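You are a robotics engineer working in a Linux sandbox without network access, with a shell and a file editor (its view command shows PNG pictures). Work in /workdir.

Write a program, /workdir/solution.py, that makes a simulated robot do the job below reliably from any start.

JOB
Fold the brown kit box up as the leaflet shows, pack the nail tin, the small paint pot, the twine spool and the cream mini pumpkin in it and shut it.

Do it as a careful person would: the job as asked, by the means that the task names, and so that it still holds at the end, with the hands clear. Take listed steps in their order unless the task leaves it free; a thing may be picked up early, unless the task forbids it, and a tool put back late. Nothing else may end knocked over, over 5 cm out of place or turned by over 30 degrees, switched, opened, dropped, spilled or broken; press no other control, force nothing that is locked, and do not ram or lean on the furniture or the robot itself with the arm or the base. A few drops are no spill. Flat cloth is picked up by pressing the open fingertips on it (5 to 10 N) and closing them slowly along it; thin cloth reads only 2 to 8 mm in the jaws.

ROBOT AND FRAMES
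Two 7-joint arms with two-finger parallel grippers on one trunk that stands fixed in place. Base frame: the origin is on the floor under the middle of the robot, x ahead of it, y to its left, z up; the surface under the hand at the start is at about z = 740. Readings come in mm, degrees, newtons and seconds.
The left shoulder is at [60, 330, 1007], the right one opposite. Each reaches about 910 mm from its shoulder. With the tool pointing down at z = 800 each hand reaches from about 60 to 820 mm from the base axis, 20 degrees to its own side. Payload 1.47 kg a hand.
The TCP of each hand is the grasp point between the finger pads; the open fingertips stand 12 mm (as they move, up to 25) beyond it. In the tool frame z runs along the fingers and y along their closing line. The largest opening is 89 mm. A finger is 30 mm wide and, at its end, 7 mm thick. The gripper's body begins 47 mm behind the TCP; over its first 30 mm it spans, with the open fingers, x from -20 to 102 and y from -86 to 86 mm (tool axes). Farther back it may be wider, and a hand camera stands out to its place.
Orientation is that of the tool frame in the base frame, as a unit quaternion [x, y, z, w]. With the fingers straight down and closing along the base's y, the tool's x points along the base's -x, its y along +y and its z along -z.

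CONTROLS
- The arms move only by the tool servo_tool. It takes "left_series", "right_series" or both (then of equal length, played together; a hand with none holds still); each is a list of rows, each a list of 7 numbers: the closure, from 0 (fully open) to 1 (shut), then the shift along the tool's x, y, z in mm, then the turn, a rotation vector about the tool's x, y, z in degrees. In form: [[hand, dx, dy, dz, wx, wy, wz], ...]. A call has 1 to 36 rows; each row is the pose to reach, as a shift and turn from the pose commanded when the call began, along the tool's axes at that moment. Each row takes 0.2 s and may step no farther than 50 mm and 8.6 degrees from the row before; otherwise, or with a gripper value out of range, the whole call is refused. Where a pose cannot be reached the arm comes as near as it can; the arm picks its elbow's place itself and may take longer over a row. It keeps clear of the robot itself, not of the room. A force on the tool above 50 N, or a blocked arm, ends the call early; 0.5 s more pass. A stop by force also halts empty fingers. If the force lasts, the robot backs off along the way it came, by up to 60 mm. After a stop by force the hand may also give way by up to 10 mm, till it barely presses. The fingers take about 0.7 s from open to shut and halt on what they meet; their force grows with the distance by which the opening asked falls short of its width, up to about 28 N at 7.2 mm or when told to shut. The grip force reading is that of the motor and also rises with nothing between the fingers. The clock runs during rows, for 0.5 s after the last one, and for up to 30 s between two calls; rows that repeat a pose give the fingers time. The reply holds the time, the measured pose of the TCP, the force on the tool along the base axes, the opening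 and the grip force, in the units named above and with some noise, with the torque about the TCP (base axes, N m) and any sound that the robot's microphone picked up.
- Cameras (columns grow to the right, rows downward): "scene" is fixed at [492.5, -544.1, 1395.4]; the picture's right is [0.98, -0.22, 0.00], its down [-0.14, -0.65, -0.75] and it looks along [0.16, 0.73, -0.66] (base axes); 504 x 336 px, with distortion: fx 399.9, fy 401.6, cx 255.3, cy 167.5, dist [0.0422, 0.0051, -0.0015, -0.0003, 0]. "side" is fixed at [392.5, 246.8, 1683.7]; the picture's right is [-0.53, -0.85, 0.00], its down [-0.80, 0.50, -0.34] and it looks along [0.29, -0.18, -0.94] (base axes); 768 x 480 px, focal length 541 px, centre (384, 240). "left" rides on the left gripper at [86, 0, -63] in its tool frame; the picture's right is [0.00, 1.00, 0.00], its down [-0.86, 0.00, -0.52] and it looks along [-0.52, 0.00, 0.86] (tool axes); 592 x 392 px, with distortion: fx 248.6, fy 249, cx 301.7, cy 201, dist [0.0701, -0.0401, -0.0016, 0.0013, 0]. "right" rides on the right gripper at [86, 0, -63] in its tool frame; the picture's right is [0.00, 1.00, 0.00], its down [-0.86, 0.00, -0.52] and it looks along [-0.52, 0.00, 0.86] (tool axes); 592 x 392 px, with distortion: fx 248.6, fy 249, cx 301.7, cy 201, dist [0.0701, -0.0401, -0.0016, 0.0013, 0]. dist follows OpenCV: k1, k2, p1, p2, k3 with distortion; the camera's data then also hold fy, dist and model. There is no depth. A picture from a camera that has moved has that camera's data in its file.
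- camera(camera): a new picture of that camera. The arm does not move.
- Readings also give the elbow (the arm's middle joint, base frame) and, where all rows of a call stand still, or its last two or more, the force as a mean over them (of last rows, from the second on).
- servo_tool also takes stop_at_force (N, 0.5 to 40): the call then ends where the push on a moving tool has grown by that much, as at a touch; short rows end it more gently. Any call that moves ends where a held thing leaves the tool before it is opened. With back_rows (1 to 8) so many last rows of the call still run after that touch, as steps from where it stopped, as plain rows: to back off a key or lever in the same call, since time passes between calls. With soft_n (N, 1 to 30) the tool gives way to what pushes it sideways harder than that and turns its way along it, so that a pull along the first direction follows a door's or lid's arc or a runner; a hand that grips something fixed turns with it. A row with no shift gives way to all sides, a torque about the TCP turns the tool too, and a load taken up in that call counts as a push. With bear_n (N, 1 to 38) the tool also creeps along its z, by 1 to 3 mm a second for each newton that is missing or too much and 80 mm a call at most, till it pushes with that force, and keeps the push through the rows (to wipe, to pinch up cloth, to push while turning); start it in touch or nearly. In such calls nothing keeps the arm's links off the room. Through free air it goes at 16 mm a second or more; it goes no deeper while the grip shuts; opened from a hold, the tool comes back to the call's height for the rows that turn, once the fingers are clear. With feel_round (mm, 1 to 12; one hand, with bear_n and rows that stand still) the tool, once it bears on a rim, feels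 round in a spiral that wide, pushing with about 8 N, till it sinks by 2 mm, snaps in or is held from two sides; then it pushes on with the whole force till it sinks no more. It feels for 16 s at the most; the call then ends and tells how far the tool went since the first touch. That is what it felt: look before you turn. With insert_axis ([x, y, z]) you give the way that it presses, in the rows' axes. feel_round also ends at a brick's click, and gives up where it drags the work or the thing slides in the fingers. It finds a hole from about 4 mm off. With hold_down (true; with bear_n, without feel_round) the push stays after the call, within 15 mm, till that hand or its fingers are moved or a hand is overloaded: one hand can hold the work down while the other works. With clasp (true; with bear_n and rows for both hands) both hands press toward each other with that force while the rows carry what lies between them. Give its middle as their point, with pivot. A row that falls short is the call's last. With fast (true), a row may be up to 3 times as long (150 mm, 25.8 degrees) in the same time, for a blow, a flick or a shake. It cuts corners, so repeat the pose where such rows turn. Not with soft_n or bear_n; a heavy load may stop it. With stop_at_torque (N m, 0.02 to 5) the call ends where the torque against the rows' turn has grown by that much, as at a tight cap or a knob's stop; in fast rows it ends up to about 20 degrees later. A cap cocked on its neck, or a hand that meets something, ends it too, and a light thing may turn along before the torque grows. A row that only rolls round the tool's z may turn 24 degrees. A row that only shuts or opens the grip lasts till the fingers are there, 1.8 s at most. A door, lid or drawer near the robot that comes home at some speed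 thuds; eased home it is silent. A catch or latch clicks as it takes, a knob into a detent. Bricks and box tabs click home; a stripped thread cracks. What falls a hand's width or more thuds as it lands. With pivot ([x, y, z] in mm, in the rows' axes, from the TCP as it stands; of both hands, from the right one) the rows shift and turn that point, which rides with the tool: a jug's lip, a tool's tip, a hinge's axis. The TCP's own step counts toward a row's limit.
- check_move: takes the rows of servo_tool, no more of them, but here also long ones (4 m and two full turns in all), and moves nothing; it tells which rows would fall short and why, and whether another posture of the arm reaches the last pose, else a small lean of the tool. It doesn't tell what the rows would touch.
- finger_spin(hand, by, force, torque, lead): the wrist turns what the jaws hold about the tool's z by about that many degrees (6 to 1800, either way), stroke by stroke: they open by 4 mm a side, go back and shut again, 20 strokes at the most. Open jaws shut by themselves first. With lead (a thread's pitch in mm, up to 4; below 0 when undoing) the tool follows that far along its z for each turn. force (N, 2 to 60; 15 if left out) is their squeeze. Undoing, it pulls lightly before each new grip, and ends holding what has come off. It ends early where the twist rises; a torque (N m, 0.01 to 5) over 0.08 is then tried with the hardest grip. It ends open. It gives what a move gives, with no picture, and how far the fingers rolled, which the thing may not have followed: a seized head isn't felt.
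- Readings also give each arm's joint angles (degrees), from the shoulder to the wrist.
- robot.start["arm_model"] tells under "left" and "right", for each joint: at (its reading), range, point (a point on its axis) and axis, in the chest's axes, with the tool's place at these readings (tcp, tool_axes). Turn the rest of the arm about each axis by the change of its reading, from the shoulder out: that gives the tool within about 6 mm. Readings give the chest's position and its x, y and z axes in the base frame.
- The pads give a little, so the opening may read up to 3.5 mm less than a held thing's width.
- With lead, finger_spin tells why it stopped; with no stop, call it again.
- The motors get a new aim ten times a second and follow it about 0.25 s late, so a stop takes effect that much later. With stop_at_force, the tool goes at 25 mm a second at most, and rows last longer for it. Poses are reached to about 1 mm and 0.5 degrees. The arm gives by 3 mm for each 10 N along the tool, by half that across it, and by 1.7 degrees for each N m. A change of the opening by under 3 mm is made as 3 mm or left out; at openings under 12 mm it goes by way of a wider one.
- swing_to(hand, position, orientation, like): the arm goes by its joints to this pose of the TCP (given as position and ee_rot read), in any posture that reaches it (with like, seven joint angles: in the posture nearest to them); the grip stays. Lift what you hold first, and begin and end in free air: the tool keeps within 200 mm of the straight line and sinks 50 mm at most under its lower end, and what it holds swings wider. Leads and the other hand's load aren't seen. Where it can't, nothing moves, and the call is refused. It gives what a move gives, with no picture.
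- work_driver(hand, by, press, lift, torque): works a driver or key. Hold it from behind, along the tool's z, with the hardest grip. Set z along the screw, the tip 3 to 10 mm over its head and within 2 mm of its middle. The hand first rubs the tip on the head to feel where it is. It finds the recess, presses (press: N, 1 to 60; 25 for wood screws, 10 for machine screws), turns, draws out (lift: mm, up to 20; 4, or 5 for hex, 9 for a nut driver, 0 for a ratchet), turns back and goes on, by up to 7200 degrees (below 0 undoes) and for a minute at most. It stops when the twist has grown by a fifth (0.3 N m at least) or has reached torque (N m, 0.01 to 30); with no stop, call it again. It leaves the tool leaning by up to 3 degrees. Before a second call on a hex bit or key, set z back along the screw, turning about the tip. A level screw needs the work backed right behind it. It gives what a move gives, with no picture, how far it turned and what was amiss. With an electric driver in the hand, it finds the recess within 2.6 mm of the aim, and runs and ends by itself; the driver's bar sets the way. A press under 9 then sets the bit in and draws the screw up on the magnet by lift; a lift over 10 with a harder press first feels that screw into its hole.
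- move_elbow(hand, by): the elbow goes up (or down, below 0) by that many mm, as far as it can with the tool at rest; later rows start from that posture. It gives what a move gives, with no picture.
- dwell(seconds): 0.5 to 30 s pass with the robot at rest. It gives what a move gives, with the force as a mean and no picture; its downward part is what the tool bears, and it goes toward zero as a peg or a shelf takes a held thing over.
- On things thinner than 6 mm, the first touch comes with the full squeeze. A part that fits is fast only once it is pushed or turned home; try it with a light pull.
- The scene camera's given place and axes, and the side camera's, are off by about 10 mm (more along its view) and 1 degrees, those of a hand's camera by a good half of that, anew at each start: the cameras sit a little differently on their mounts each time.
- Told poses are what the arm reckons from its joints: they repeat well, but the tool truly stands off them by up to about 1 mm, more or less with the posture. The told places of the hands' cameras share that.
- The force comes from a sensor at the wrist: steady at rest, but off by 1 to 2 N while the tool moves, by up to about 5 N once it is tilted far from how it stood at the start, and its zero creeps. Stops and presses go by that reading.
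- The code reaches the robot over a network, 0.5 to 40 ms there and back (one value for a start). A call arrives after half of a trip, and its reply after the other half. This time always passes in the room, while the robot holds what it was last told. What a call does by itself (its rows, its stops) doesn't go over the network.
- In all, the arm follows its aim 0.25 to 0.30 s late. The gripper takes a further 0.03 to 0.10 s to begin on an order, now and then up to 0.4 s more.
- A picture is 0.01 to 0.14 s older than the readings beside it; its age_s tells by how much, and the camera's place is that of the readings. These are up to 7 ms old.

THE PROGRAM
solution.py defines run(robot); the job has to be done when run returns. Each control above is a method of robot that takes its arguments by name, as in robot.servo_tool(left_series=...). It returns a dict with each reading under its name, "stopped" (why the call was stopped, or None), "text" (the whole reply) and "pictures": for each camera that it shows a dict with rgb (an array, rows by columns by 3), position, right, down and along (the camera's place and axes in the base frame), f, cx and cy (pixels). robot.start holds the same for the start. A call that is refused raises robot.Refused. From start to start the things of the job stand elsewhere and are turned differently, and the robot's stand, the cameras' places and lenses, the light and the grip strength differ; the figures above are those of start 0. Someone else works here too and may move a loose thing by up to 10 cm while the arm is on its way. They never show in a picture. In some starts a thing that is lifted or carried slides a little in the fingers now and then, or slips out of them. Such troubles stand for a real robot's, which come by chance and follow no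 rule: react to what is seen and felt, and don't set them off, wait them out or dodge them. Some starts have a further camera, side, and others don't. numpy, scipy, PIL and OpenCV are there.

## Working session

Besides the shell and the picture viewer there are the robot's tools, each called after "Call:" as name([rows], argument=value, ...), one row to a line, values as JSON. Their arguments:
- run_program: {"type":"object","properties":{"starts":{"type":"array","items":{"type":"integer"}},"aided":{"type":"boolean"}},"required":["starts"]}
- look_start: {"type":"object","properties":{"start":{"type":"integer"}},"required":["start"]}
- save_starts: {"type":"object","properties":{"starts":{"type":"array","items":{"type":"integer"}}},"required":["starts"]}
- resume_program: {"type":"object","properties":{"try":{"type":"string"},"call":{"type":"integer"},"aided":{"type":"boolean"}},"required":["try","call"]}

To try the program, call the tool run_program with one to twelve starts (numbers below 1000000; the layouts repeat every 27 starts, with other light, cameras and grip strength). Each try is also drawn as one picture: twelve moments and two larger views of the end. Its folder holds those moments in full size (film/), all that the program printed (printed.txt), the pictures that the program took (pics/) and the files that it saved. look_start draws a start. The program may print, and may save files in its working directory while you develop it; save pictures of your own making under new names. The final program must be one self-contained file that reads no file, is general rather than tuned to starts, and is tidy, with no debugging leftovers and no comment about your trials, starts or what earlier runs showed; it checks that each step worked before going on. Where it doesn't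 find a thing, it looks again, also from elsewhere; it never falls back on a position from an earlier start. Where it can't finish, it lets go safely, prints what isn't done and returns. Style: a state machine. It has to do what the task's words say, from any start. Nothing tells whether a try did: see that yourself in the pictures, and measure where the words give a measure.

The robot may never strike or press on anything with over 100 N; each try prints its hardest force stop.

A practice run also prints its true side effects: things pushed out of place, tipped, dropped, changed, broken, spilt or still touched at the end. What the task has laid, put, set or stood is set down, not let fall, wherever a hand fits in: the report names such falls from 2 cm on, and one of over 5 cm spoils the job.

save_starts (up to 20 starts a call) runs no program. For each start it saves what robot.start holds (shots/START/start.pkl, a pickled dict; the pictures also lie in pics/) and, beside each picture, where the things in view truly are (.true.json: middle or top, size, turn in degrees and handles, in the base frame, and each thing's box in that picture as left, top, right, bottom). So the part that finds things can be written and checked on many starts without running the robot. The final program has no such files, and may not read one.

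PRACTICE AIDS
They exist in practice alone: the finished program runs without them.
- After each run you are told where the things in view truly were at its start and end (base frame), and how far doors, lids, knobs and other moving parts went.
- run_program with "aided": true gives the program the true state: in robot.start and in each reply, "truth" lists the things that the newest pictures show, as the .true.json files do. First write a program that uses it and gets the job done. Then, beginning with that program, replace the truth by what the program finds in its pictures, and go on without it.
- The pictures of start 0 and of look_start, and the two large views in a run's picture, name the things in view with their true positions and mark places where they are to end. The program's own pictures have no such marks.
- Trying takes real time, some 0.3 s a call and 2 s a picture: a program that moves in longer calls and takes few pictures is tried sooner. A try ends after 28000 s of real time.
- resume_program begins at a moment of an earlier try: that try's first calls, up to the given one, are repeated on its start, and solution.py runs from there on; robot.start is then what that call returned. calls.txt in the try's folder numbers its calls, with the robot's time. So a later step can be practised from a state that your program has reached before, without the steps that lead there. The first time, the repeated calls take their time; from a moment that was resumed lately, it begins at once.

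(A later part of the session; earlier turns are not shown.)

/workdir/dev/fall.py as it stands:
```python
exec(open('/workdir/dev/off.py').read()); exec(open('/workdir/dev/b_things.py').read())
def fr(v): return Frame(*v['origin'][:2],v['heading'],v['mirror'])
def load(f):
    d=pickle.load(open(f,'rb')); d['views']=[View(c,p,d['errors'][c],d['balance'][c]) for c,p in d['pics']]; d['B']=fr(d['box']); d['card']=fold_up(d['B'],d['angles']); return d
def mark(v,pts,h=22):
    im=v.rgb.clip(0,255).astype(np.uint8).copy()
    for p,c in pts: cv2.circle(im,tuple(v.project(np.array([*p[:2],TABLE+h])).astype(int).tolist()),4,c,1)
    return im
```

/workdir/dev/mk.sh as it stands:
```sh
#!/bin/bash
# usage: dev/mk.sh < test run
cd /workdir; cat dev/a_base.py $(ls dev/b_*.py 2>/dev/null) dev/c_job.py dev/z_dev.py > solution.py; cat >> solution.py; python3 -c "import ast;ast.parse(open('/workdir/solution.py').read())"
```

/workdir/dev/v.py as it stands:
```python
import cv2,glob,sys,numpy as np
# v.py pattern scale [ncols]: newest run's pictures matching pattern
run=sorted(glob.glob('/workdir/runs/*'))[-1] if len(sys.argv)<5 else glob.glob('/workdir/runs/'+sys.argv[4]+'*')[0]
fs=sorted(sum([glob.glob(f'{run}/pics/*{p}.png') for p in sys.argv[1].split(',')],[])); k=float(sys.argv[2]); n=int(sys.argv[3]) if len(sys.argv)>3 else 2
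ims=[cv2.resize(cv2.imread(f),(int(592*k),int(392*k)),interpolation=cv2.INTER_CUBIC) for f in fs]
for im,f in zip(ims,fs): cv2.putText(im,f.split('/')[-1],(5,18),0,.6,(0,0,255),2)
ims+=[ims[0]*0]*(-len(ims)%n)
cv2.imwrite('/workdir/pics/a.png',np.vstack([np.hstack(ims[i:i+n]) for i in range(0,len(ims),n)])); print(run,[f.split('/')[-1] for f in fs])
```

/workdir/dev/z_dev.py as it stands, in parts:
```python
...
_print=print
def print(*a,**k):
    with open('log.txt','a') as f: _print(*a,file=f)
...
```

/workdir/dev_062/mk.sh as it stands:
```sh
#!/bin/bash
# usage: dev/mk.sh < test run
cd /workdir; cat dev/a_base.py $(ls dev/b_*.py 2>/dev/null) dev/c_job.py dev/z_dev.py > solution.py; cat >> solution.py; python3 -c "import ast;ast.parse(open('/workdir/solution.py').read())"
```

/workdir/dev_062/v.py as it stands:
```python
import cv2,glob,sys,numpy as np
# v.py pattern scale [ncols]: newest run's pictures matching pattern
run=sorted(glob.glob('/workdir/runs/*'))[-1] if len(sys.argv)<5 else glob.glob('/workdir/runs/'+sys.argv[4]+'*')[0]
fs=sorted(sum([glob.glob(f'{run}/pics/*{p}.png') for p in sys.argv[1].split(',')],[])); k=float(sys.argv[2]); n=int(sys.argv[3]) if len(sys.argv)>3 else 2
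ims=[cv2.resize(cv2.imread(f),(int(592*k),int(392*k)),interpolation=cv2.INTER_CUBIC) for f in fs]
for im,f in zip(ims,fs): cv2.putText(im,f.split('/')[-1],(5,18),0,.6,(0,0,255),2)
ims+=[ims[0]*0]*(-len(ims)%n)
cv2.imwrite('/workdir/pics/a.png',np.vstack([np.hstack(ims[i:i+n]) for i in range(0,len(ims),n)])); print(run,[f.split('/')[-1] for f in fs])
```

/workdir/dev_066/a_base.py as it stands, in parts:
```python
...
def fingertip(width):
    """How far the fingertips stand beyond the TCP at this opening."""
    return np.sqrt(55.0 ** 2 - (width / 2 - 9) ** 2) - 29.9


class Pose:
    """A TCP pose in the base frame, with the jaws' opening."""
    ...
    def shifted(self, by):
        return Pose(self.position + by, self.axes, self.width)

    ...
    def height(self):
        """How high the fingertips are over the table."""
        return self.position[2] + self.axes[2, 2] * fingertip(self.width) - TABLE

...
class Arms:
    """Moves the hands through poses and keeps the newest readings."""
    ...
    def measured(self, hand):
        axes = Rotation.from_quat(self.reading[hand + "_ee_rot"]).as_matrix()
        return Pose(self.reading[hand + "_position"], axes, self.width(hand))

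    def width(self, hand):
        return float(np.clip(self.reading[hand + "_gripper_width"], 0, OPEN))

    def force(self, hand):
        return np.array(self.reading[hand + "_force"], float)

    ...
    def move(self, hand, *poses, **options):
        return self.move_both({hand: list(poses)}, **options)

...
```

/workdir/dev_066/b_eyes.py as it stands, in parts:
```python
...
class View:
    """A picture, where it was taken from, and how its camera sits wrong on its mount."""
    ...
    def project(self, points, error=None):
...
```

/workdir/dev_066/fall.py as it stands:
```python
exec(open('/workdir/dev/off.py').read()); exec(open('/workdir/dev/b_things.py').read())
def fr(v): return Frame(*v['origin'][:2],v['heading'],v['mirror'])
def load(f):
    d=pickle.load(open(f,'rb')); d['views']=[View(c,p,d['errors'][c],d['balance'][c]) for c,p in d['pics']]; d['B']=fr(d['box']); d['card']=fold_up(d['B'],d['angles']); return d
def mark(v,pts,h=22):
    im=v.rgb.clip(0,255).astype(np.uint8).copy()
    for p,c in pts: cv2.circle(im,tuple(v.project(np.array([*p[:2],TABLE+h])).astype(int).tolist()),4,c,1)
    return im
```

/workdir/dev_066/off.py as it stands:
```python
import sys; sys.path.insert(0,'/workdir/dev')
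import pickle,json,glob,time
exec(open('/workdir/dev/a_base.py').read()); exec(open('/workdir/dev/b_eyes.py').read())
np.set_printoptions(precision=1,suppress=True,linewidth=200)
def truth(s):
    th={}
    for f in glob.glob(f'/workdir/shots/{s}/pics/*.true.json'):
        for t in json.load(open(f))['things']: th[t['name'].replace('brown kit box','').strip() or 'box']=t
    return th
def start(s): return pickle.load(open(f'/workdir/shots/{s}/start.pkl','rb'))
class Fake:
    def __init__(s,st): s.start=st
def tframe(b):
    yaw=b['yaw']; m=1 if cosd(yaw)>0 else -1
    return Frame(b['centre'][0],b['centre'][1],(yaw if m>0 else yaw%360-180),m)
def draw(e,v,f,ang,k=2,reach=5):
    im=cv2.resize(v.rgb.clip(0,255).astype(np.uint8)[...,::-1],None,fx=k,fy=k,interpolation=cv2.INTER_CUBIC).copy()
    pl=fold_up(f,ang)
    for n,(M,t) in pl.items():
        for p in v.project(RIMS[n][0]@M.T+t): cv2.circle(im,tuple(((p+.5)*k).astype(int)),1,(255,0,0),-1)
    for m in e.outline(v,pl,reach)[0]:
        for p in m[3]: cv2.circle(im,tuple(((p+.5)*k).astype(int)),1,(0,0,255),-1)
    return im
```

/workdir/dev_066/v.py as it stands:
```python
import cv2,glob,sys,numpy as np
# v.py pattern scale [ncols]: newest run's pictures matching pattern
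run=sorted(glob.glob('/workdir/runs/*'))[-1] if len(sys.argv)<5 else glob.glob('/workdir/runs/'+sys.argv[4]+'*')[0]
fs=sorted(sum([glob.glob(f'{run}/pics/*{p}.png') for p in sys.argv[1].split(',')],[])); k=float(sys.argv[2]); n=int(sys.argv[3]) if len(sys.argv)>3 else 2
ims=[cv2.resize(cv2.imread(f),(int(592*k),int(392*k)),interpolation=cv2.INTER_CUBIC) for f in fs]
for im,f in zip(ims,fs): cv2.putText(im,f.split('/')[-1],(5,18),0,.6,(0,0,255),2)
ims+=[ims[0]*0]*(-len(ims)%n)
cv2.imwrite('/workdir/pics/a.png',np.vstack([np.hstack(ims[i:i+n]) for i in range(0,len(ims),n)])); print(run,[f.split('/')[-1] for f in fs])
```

View /workdir/pics/a.png

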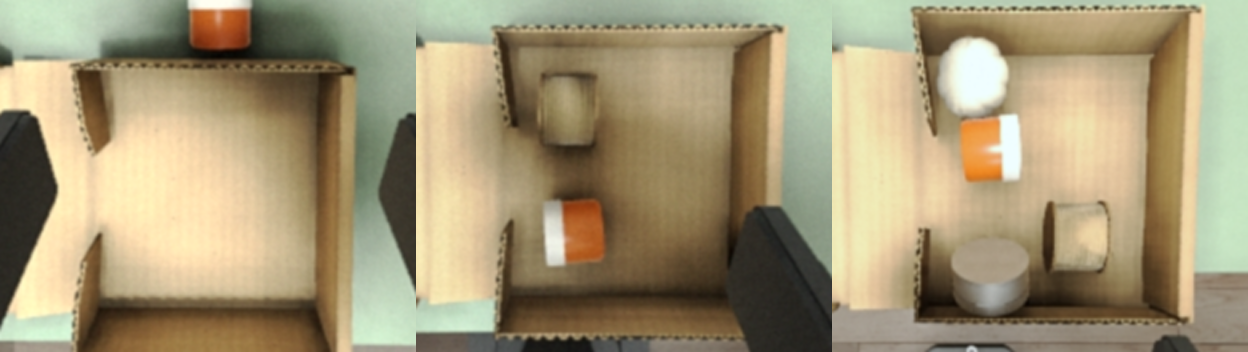

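```bash
cd /workdir; dev/mk.sh <<'EOF'
def run(robot):
    a=Arms(robot); h='left'; p=a.aim[h]
    for k in range(9):
        r=a.move(h,p.shifted(-5*(k+1)*Z),pace=5,stop_at_force=8)
        _print(k,a.measured(h).height().round(1),a.force(h),a.reading[h+'_ft_torque'],r)
        if r: break
    _print([l for l in a.reading['text'].split('\n') if not l.startswith(('left_','right_','chest'))])
    for c in (h,'side','scene'): robot.camera(camera=c)
EOF
```

```text
(no output)
```

Call:
resume_program(try="068_start43", call=344)

```text
start 43: the program ran to its end; ended at 561 s after 12 calls; force stops 0; side effects: kit twine is still touched; kit box right side is still touched; kit twine was dropped, not set down; twine spool was let fall 7 cm into its place; picture: runs/069_start43/film.png
truly, at the start (base frame, mm): brown kit box middle [595.0, 48.0, 741.0], turned 20.0 degrees; nail tin middle [744.0, 214.0, 753.0], turned -7.0 degrees; brown kit box inside top [594.0, 50.0, 743.0], turned 20.0 degrees; small paint pot middle [813.0, -30.0, 757.0], turned -82.0 degrees; twine spool middle [806.0, 67.0, 757.0], turned -80.0 degrees; cream mini pumpkin middle [714.0, -199.0, 758.0], turned 131.0 degrees; brown kit box left front ear middle [528.0, -90.0, 741.0], turned to -0.0 degrees (shut 90.0, open 0.0); brown kit box left lid wing middle [429.0, 211.0, 741.0], turned to 0.0 degrees (shut 90.0, open 0.0); brown kit box lid middle [525.0, 242.0, 741.0], turned to 0.0 degrees (shut 90.0, open 0.0); brown kit box lid flap middle [492.0, 332.0, 741.0], turned to 0.0 degrees (shut 90.0, open 0.0); brown kit box left back ear middle [455.0, 109.0, 741.0], turned to 0.0 degrees (shut 90.0, open 0.0); brown kit box left side middle [491.0, 10.0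, 741.0], turned to 0.0 degrees (shut 90.0, open 0.0); brown kit box back wall middle [559.0, 148.0, 741.0], turned to -0.0 degrees (shut 90.0, open 0.0); brown kit box inner wall middle [649.0, -102.0, 741.0], turned to 0.0 degrees (shut 90.0, open 0.0); brown kit box wall top middle [640.0, -77.0, 741.0], turned to -0.0 degrees (shut 90.0, open 0.0); brown kit box front wall middle [631.0, -51.0, 741.0], turned to -0.0 degrees (shut 90.0, open 0.0)
truly, at the end (base frame, mm): brown kit box middle [508.0, -65.0, 741.0], turned 0.0 degrees; nail tin middle [744.0, 214.0, 753.0], turned -7.0 degrees; brown kit box inside top [508.0, -64.0, 743.0], turned 0.0 degrees; small paint pot middle [472.0, -26.0, 763.0], turned 167.0 degrees; twine spool middle [537.0, -38.0, 766.0], turned -67.0 degrees; cream mini pumpkin middle [714.0, -199.0, 758.0], turned 131.0 degrees; brown kit box right back ear middle [568.0, 9.0, 766.0], turned to 97.1 degrees (shut 90.0, open 0.0); brown kit box right side middle [595.0, -65.0, 766.0], turned to 88.9 degrees (shut 90.0, open 0.0); brown kit box back wall middle [508.0, 40.0, 746.0], turned to 10.3 degrees (shut 90.0, open 0.0); brown kit box wall top middle [508.0, -144.0, 790.0], turned to 81.5 degrees (shut 90.0, open 0.0); brown kit box left back ear middle [448.0, 12.0, 766.0], turned to 92.7 degrees (shut 90.0, open 0.0); brown kit box inner wall middle [508.0, -140.0, 767.0], turned to 97.5 degrees (shut 90.0, open 0.0); brown kit box front wall middle [508.0, -147.0, 766.0], turned to 89.5 degrees (shut 90.0, open 0.0); brown kit box left side middle [421.0, -65.0, 766.0], turned to 88.9 degrees (shut 90.0, open 0.0); brown kit box right lid wing middle [596.0, 140.0, 779.0], turned to 71.3 degrees (shut 90.0, open 0.0);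 brown kit box lid middle [508.0, 139.0, 762.0], turned to -1.5 degrees (shut 90.0, open 0.0)
truly, parts that move: brown kit box left front ear turns from 90 (shut) to 0 (open) degrees: -0 at the start, -2.5 to 145.9 on the way, 89.6 at the end; brown kit box left lid wing turns from 90 (shut) to 0 (open) degrees: 0 at the start, 0 to 126.7 on the way, 71.6 at the end; brown kit box lid turns from 90 (shut) to 0 (open) degrees: 0 at the start, -1.9 to 13.9 on the way, -1.5 at the end; brown kit box lid flap turns from 90 (shut) to 0 (open) degrees: 0 at the start, 0 to 139.5 on the way, 79.3 at the end; brown kit box left back ear turns from 90 (shut) to 0 (open) degrees: 0 at the start, -2.5 to 161.9 on the way, 92.7 at the end; brown kit box left side turns from 90 (shut) to 0 (open) degrees: 0 at the start, 0 to 135.6 on the way, 88.9 at the end; brown kit box back wall turns from 90 (shut) to 0 (open) degrees: -0 at the start, -0.2 to 10.3 on the way, 10.3 at the end; brown kit box inner wall turns from 90 (shut) to 0 (open) degrees: 0 at the start, 0 to 110.9 on the way, 97.5 at the end
0 63.3 [-0.4 -0.6 -0.2] [0.11, -0.05, 0.01] None
1 58.6 [-0.2 -0.6  0.1] [0.12, -0.02, 0.0] None
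2 52.9 [-0.3 -0.5 -0.4] [0.09, -0.04, 0.0] None
3 49.1 [-0.1 -0.8 -0.5] [0.14, -0.02, 0.01] None
4 47.6 [-0.8  0.8  5.8] [0.03, 0.2, -0.06] None
5 45.0 [-0.1 -2.   6.4] [-0.01, 0.18, 0.07] None
6 42.6 [-1.4 -0.7 10.4] [0.09, -0.25, 0.1] None
7 42.0 [-0.7  1.1 15.3] [0.11, -0.41, 0.08] None
8 41.1 [ 3.   0.6 18.1] [0.15, -0.55, 0.14] None
['time: 561.3', "left joints allow a turn about the tool's z of: [150.0, -260.0]"]
```

```bash
cd /workdir; ls runs/069_start43/pics | grep png | tail -5; python3 dev/v.py $(ls runs/069_start43/pics | grep png | tail -3 | sed 's/.png//' | tr '\n' ',' | sed 's/,$//') 0.9 3 069_start43
```

```text
400_left.png
401_side.png
402_scene.png
/workdir/runs/069_start43 ['400_left.png', '401_side.png', '402_scene.png']
```

View /workdir/pics/a.png

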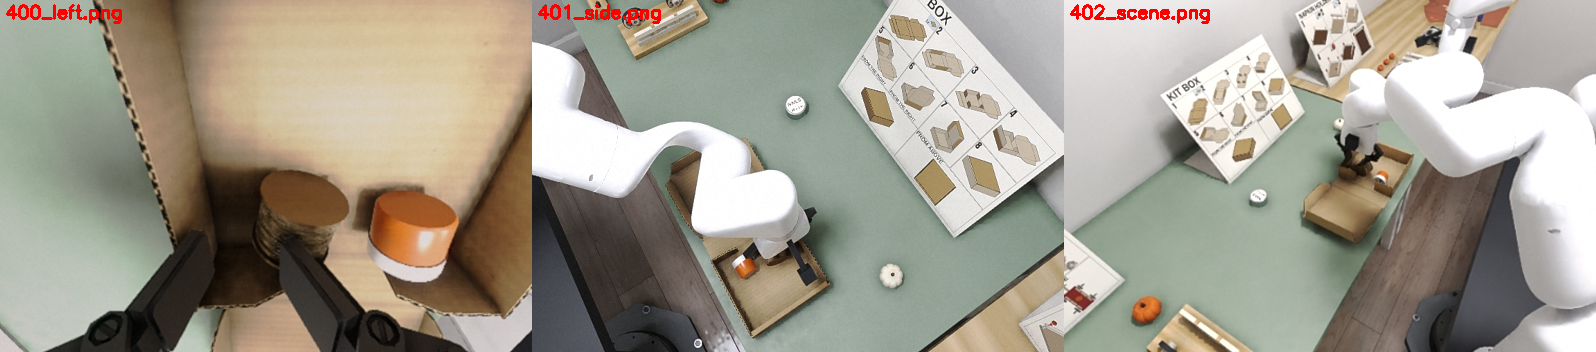

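```bash
cd /workdir; cat > /tmp/v2.py <<'EOF'
exec(open('/workdir/dev/fall.py').read())
d=load('/workdir/runs/068_start43/above26.pkl')
j=json.load(open('/workdir/runs/069_start43/pics/400_left.json')); print({k:j[k] for k in j if k in('position','right','down','along')})
pic=dict(j,rgb=cv2.imread('/workdir/runs/069_start43/pics/400_left.png')[...,::-1])
v=View('left',pic,d['errors']['left'],d['balance']['left'])
r,dn,al=[np.array(j[k]) for k in('right','down','along')]
z=-0.52*dn+0.854*al; x=-0.854*dn-0.52*al; z/=np.linalg.norm(z); x/=np.linalg.norm(x); tcp=np.array(j['position'])-86*x+63*z; print(tcp,z,x)
k=3; im=cv2.resize(pic['rgb'][...,::-1].copy(),None,fx=k,fy=k,interpolation=cv2.INTER_CUBIC); im=(255*(im/255.)**.6).astype(np.uint8)
w=59.2
for s in(-1,1):
  for t,c in((0,(0,255,0)),(7.5,(0,0,255)),(15,(255,0,0))):
    for dd in range(0,45,5):
        p=v.project(tcp+15*x+s*(w/2+t)*r+(fingertip(w)-dd)*z); cv2.circle(im,tuple(((p+.5)*k).astype(int).tolist()),2,c,-1)
for yy in range(-80,10,4):
    p=v.project(np.array([595.,yy,790])); cv2.circle(im,tuple(((p+.5)*k).astype(int).tolist()),2,(0,255,255),-1)
cv2.imwrite('/workdir/pics/a.png',im[180*k:392*k,130*k:450*k])
EOF
python3 /tmp/v2.py
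```

```text
{'position': [557.8, -117.1, 865.7], 'right': [-0.9993, -0.0006, -0.0376], 'down': [-0.0196, 0.8616, 0.5072], 'along': [0.0321, 0.5077, -0.861]}
[560.2 -32.  801.5] [ 0. -0. -1.] [ 0. -1.  0.]
```

View /workdir/pics/a.png

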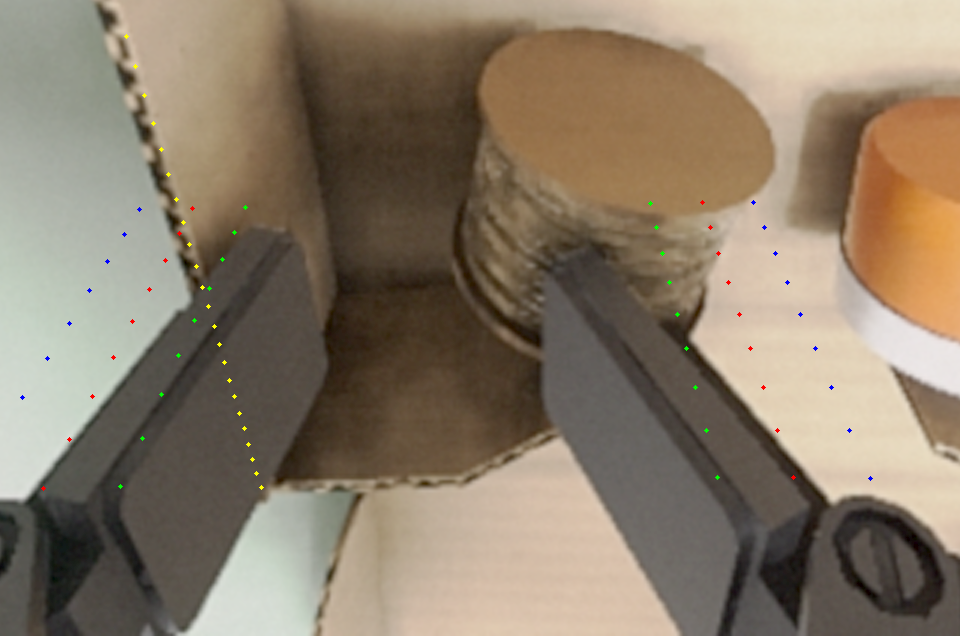

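```bash
cd /workdir; dev/mk.sh <<'EOF'
def run(robot):
    a=Arms(robot); h='left'; p=a.aim[h]; _print(p.position,p.width,p.height())
    for w in (59,69):
      for outer in (74,77,80,83,86):
        q=Pose([508+outer-7.5-w/2,-100,p.position[2]],p.axes,w)
        a.move(h,q); r=a.move(h,q.shifted(-10*Z),q.shifted(-56*Z),pace=5,stop_at_force=4)
        _print(w,outer,a.measured(h).height().round(1),a.force(h),a.reading[h+'_ft_torque'],bool(r)); a.move(h,q)
        if r: break
EOF
```

```text
(no output)
```

Call:
resume_program(try="068_start43", call=344)

```text
start 43: the program ran to its end; ended at 584 s after 18 calls; force stops 0; side effects: kit twine was dropped, not set down; twine spool was let fall 7 cm into its place; picture: runs/070_start43/film.png
truly, at the start (base frame, mm): brown kit box middle [595.0, 48.0, 741.0], turned 20.0 degrees; nail tin middle [744.0, 214.0, 753.0], turned -7.0 degrees; brown kit box inside top [594.0, 50.0, 743.0], turned 20.0 degrees; small paint pot middle [813.0, -30.0, 757.0], turned -82.0 degrees; twine spool middle [806.0, 67.0, 757.0], turned -80.0 degrees; cream mini pumpkin middle [714.0, -199.0, 758.0], turned 131.0 degrees; brown kit box left front ear middle [528.0, -90.0, 741.0], turned to -0.0 degrees (shut 90.0, open 0.0); brown kit box left lid wing middle [429.0, 211.0, 741.0], turned to 0.0 degrees (shut 90.0, open 0.0); brown kit box lid middle [525.0, 242.0, 741.0], turned to 0.0 degrees (shut 90.0, open 0.0); brown kit box lid flap middle [492.0, 332.0, 741.0], turned to 0.0 degrees (shut 90.0, open 0.0); brown kit box left back ear middle [455.0, 109.0, 741.0], turned to 0.0 degrees (shut 90.0, open 0.0); brown kit box left side middle [491.0, 10.0, 741.0], turned to 0.0 degrees (shut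 90.0, open 0.0); brown kit box back wall middle [559.0, 148.0, 741.0], turned to -0.0 degrees (shut 90.0, open 0.0); brown kit box inner wall middle [649.0, -102.0, 741.0], turned to 0.0 degrees (shut 90.0, open 0.0); brown kit box wall top middle [640.0, -77.0, 741.0], turned to -0.0 degrees (shut 90.0, open 0.0); brown kit box front wall middle [631.0, -51.0, 741.0], turned to -0.0 degrees (shut 90.0, open 0.0)
truly, at the end (base frame, mm): brown kit box middle [508.0, -66.0, 741.0], turned 0.0 degrees; nail tin middle [744.0, 214.0, 753.0], turned -7.0 degrees; brown kit box inside top [508.0, -64.0, 743.0], turned 0.0 degrees; small paint pot middle [473.0, -27.0, 763.0], turned 167.0 degrees; twine spool middle [523.0, -37.0, 766.0], turned -11.0 degrees; cream mini pumpkin middle [714.0, -199.0, 758.0], turned 131.0 degrees; brown kit box wall top middle [509.0, -145.0, 790.0], turned to 81.5 degrees (shut 90.0, open 0.0); brown kit box inner wall middle [509.0, -141.0, 767.0], turned to 97.5 degrees (shut 90.0, open 0.0); brown kit box right side middle [595.0, -66.0, 766.0], turned to 88.8 degrees (shut 90.0, open 0.0); brown kit box front wall middle [509.0, -148.0, 766.0], turned to 89.5 degrees (shut 90.0, open 0.0); brown kit box right back ear middle [568.0, 9.0, 766.0], turned to 97.1 degrees (shut 90.0, open 0.0); brown kit box left side middle [421.0, -66.0, 766.0], turned to 88.9 degrees (shut 90.0, open 0.0); brown kit box left back ear middle [448.0, 11.0, 766.0], turned to 92.7 degrees (shut 90.0, open 0.0); brown kit box back wall middle [508.0, 39.0, 746.0], turned to 10.4 degrees (shut 90.0, open 0.0); brown kit box right lid wing middle [596.0, 139.0, 780.0], turned to 71.3 degrees (shut 90.0, open 0.0); brown kit box lid middle [508.0, 138.0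, 762.0], turned to -1.5 degrees (shut 90.0, open 0.0)
truly, parts that move: brown kit box left front ear turns from 90 (shut) to 0 (open) degrees: -0 at the start, -0 to -0 on the way, -0 at the end; brown kit box left lid wing turns from 90 (shut) to 0 (open) degrees: 0 at the start, 0 to 0 on the way, 0 at the end; brown kit box lid turns from 90 (shut) to 0 (open) degrees: 0 at the start, -1.5 to 0 on the way, -1.5 at the end; brown kit box lid flap turns from 90 (shut) to 0 (open) degrees: 0 at the start, 0 to 0 on the way, 0 at the end; brown kit box left back ear turns from 90 (shut) to 0 (open) degrees: 0 at the start, 0 to 92.7 on the way, 92.7 at the end; brown kit box left side turns from 90 (shut) to 0 (open) degrees: 0 at the start, 0 to 88.9 on the way, 88.9 at the end; brown kit box back wall turns from 90 (shut) to 0 (open) degrees: -0 at the start, -0 to 10.4 on the way, 10.4 at the end; brown kit box inner wall turns from 90 (shut) to 0 (open) degrees: 0 at the start, 0 to 97.5 on the way, 97.5 at the end
[551.6 -28.5 829.3] 58.9 68.14327793483085
59 74 12.7 [-0.2 -0.7 -0.2] [0.11, -0.03, 0.01] False
59 77 12.5 [-0.2 -0.2 -0.3] [0.06, -0.02, 0.01] False
59 80 42.4 [-0.3 -0.6  0.3] [0.09, -0.06, 0.0] True
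69 74 14.3 [-0.2 -0.7 -0.1] [0.12, -0.04, 0.0] False
69 77 14.3 [-0.2 -0.7 -0.3] [0.12, -0.03, 0.01] False
69 80 42.4 [ 0.1 -1.   0.4] [0.13, -0.11, -0.01] True
```

```bash
cd /workdir; dev/mk.sh <<'EOF'
def run(robot):
    a=Arms(robot); h='left'; p=a.aim[h]; w=59
    def at(outer,height): return Pose([508+outer-7.5-w/2,-100,p.position[2]-p.height()+height],p.axes,w)
    a.move(h,at(80,68),at(80,52))
    for z in (50,48,46,44,42):
        a.move(h,at(80,z)); _print(z,a.measured(h).position,a.measured(h).height().round(1),a.force(h),a.reading[h+'_ft_torque'],a.width(h))
        if z==46: robot.camera(camera=h)
    a.move(h,at(80,60),at(72,60),at(72,40))
    for o in (76,78,80,82,84,86,88):
        a.move(h,at(o,40)); r=robot.camera(camera='side'); t=r['truth']; t=t.get('things',t) if isinstance(t,dict) else t
        _print(o,a.force(h),[x['centre'] for x in t if x['name'].endswith(('right side','left side'))])
EOF
```

```text
(no output)
```

Call:
resume_program(try="068_start43", call=344, aided=true)

```text
start 43: the program ran to its end; ended at 567 s after 22 calls; force stops 0; side effects: kit twine was dropped, not set down; twine spool was let fall 7 cm into its place; picture: runs/071_start43/film.png
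truly, at the start (base frame, mm): brown kit box middle [595.0, 48.0, 741.0], turned 20.0 degrees; nail tin middle [744.0, 214.0, 753.0], turned -7.0 degrees; brown kit box inside top [594.0, 50.0, 743.0], turned 20.0 degrees; small paint pot middle [813.0, -30.0, 757.0], turned -82.0 degrees; twine spool middle [806.0, 67.0, 757.0], turned -80.0 degrees; cream mini pumpkin middle [714.0, -199.0, 758.0], turned 131.0 degrees; brown kit box left front ear middle [528.0, -90.0, 741.0], turned to -0.0 degrees (shut 90.0, open 0.0); brown kit box left lid wing middle [429.0, 211.0, 741.0], turned to 0.0 degrees (shut 90.0, open 0.0); brown kit box lid middle [525.0, 242.0, 741.0], turned to 0.0 degrees (shut 90.0, open 0.0); brown kit box lid flap middle [492.0, 332.0, 741.0], turned to 0.0 degrees (shut 90.0, open 0.0); brown kit box left back ear middle [455.0, 109.0, 741.0], turned to 0.0 degrees (shut 90.0, open 0.0); brown kit box left side middle [491.0, 10.0, 741.0], turned to 0.0 degrees (shut 90.0, open 0.0); brown kit box back wall middle [559.0, 148.0, 741.0], turned to -0.0 degrees (shut 90.0, open 0.0); brown kit box inner wall middle [649.0, -102.0, 741.0], turned to 0.0 degrees (shut 90.0, open 0.0); brown kit box wall top middle [640.0, -77.0, 741.0], turned to -0.0 degrees (shut 90.0, open 0.0); brown kit box front wall middle [631.0, -51.0, 741.0], turned to -0.0 degrees (shut 90.0, open 0.0)
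truly, at the end (base frame, mm): brown kit box middle [516.0, -67.0, 741.0], turned 2.0 degrees; nail tin middle [744.0, 214.0, 753.0], turned -7.0 degrees; brown kit box inside top [516.0, -65.0, 743.0], turned 2.0 degrees; small paint pot middle [479.0, -29.0, 763.0], turned 170.0 degrees; twine spool middle [529.0, -38.0, 766.0], turned -9.0 degrees; cream mini pumpkin middle [714.0, -199.0, 758.0], turned 131.0 degrees; brown kit box wall top middle [519.0, -146.0, 790.0], turned to 81.5 degrees (shut 90.0, open 0.0); brown kit box right side middle [603.0, -64.0, 766.0], turned to 88.9 degrees (shut 90.0, open 0.0); brown kit box inner wall middle [518.0, -142.0, 767.0], turned to 97.5 degrees (shut 90.0, open 0.0); brown kit box front wall middle [519.0, -149.0, 766.0], turned to 89.5 degrees (shut 90.0, open 0.0); brown kit box right back ear middle [573.0, 10.0, 766.0], turned to 97.1 degrees (shut 90.0, open 0.0); brown kit box left side middle [429.0, -70.0, 766.0], turned to 88.9 degrees (shut 90.0, open 0.0); brown kit box left back ear middle [453.0, 7.0, 766.0], turned to 92.7 degrees (shut 90.0, open 0.0); brown kit box back wall middle [512.0, 38.0, 746.0], turned to 10.6 degrees (shut 90.0, open 0.0); brown kit box right lid wing middle [596.0, 141.0, 780.0], turned to 71.3 degrees (shut 90.0, open 0.0); brown kit box lid middle [508.0, 137.0, 763.0], turned to -1.5 degrees (shut 90.0, open 0.0)
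truly, parts that move: brown kit box left front ear turns from 90 (shut) to 0 (open) degrees: -0 at the start, -0 to -0 on the way, -0 at the end; brown kit box left lid wing turns from 90 (shut) to 0 (open) degrees: 0 at the start, 0 to 0 on the way, 0 at the end; brown kit box lid turns from 90 (shut) to 0 (open) degrees: 0 at the start, -1.5 to 0 on the way, -1.5 at the end; brown kit box lid flap turns from 90 (shut) to 0 (open) degrees: 0 at the start, 0 to 0 on the way, 0 at the end; brown kit box left back ear turns from 90 (shut) to 0 (open) degrees: 0 at the start, 0 to 92.7 on the way, 92.7 at the end; brown kit box left side turns from 90 (shut) to 0 (open) degrees: 0 at the start, 0 to 88.9 on the way, 88.9 at the end; brown kit box back wall turns from 90 (shut) to 0 (open) degrees: -0 at the start, -0 to 10.6 on the way, 10.6 at the end; brown kit box inner wall turns from 90 (shut) to 0 (open) degrees: 0 at the start, 0 to 97.5 on the way, 97.5 at the end
50 [ 551.2 -100.2  811.2] 50.0 [-0.3 -0.5 -0.3] [0.1, -0.04, 0.01] 58.9
48 [ 551.7 -100.4  809.2] 48.0 [-0.1 -0.5 -0.1] [0.09, -0.01, 0.0] 58.9
46 [ 551.7 -100.4  807.3] 46.1 [ 0.  -0.8 -0.5] [0.13, -0.01, 0.01] 58.9
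44 [ 551.7 -100.5  805.2] 44.0 [-0.6 -0.7 -0.2] [0.12, -0.07, 0.01] 58.9
42 [ 551.6 -100.7  803.8] 42.6 [-1.1  0.1  1.3] [0.07, -0.1, 0.03] 58.9
76 [-0.4 -0.7 -0.5] [[595.0, -65.0, 766.0], [421.0, -65.0, 766.0]]
78 [-0.1 -0.5 -0.4] [[595.0, -65.0, 766.0], [421.0, -65.0, 766.0]]
80 [-0.7 -0.7 -0.4] [[596.0, -65.0, 766.0], [422.0, -66.0, 766.0]]
82 [-0.3 -0.6 -0.2] [[597.0, -65.0, 766.0], [423.0, -67.0, 766.0]]
84 [-0.6 -0.9  0. ] [[599.0, -64.0, 766.0], [425.0, -68.0, 766.0]]
86 [-0.4 -0.6  0.1] [[601.0, -64.0, 766.0], [427.0, -70.0, 766.0]]
88 [-0.7 -0.5 -0.2] [[603.0, -64.0, 766.0], [429.0, -70.0, 766.0]]
```

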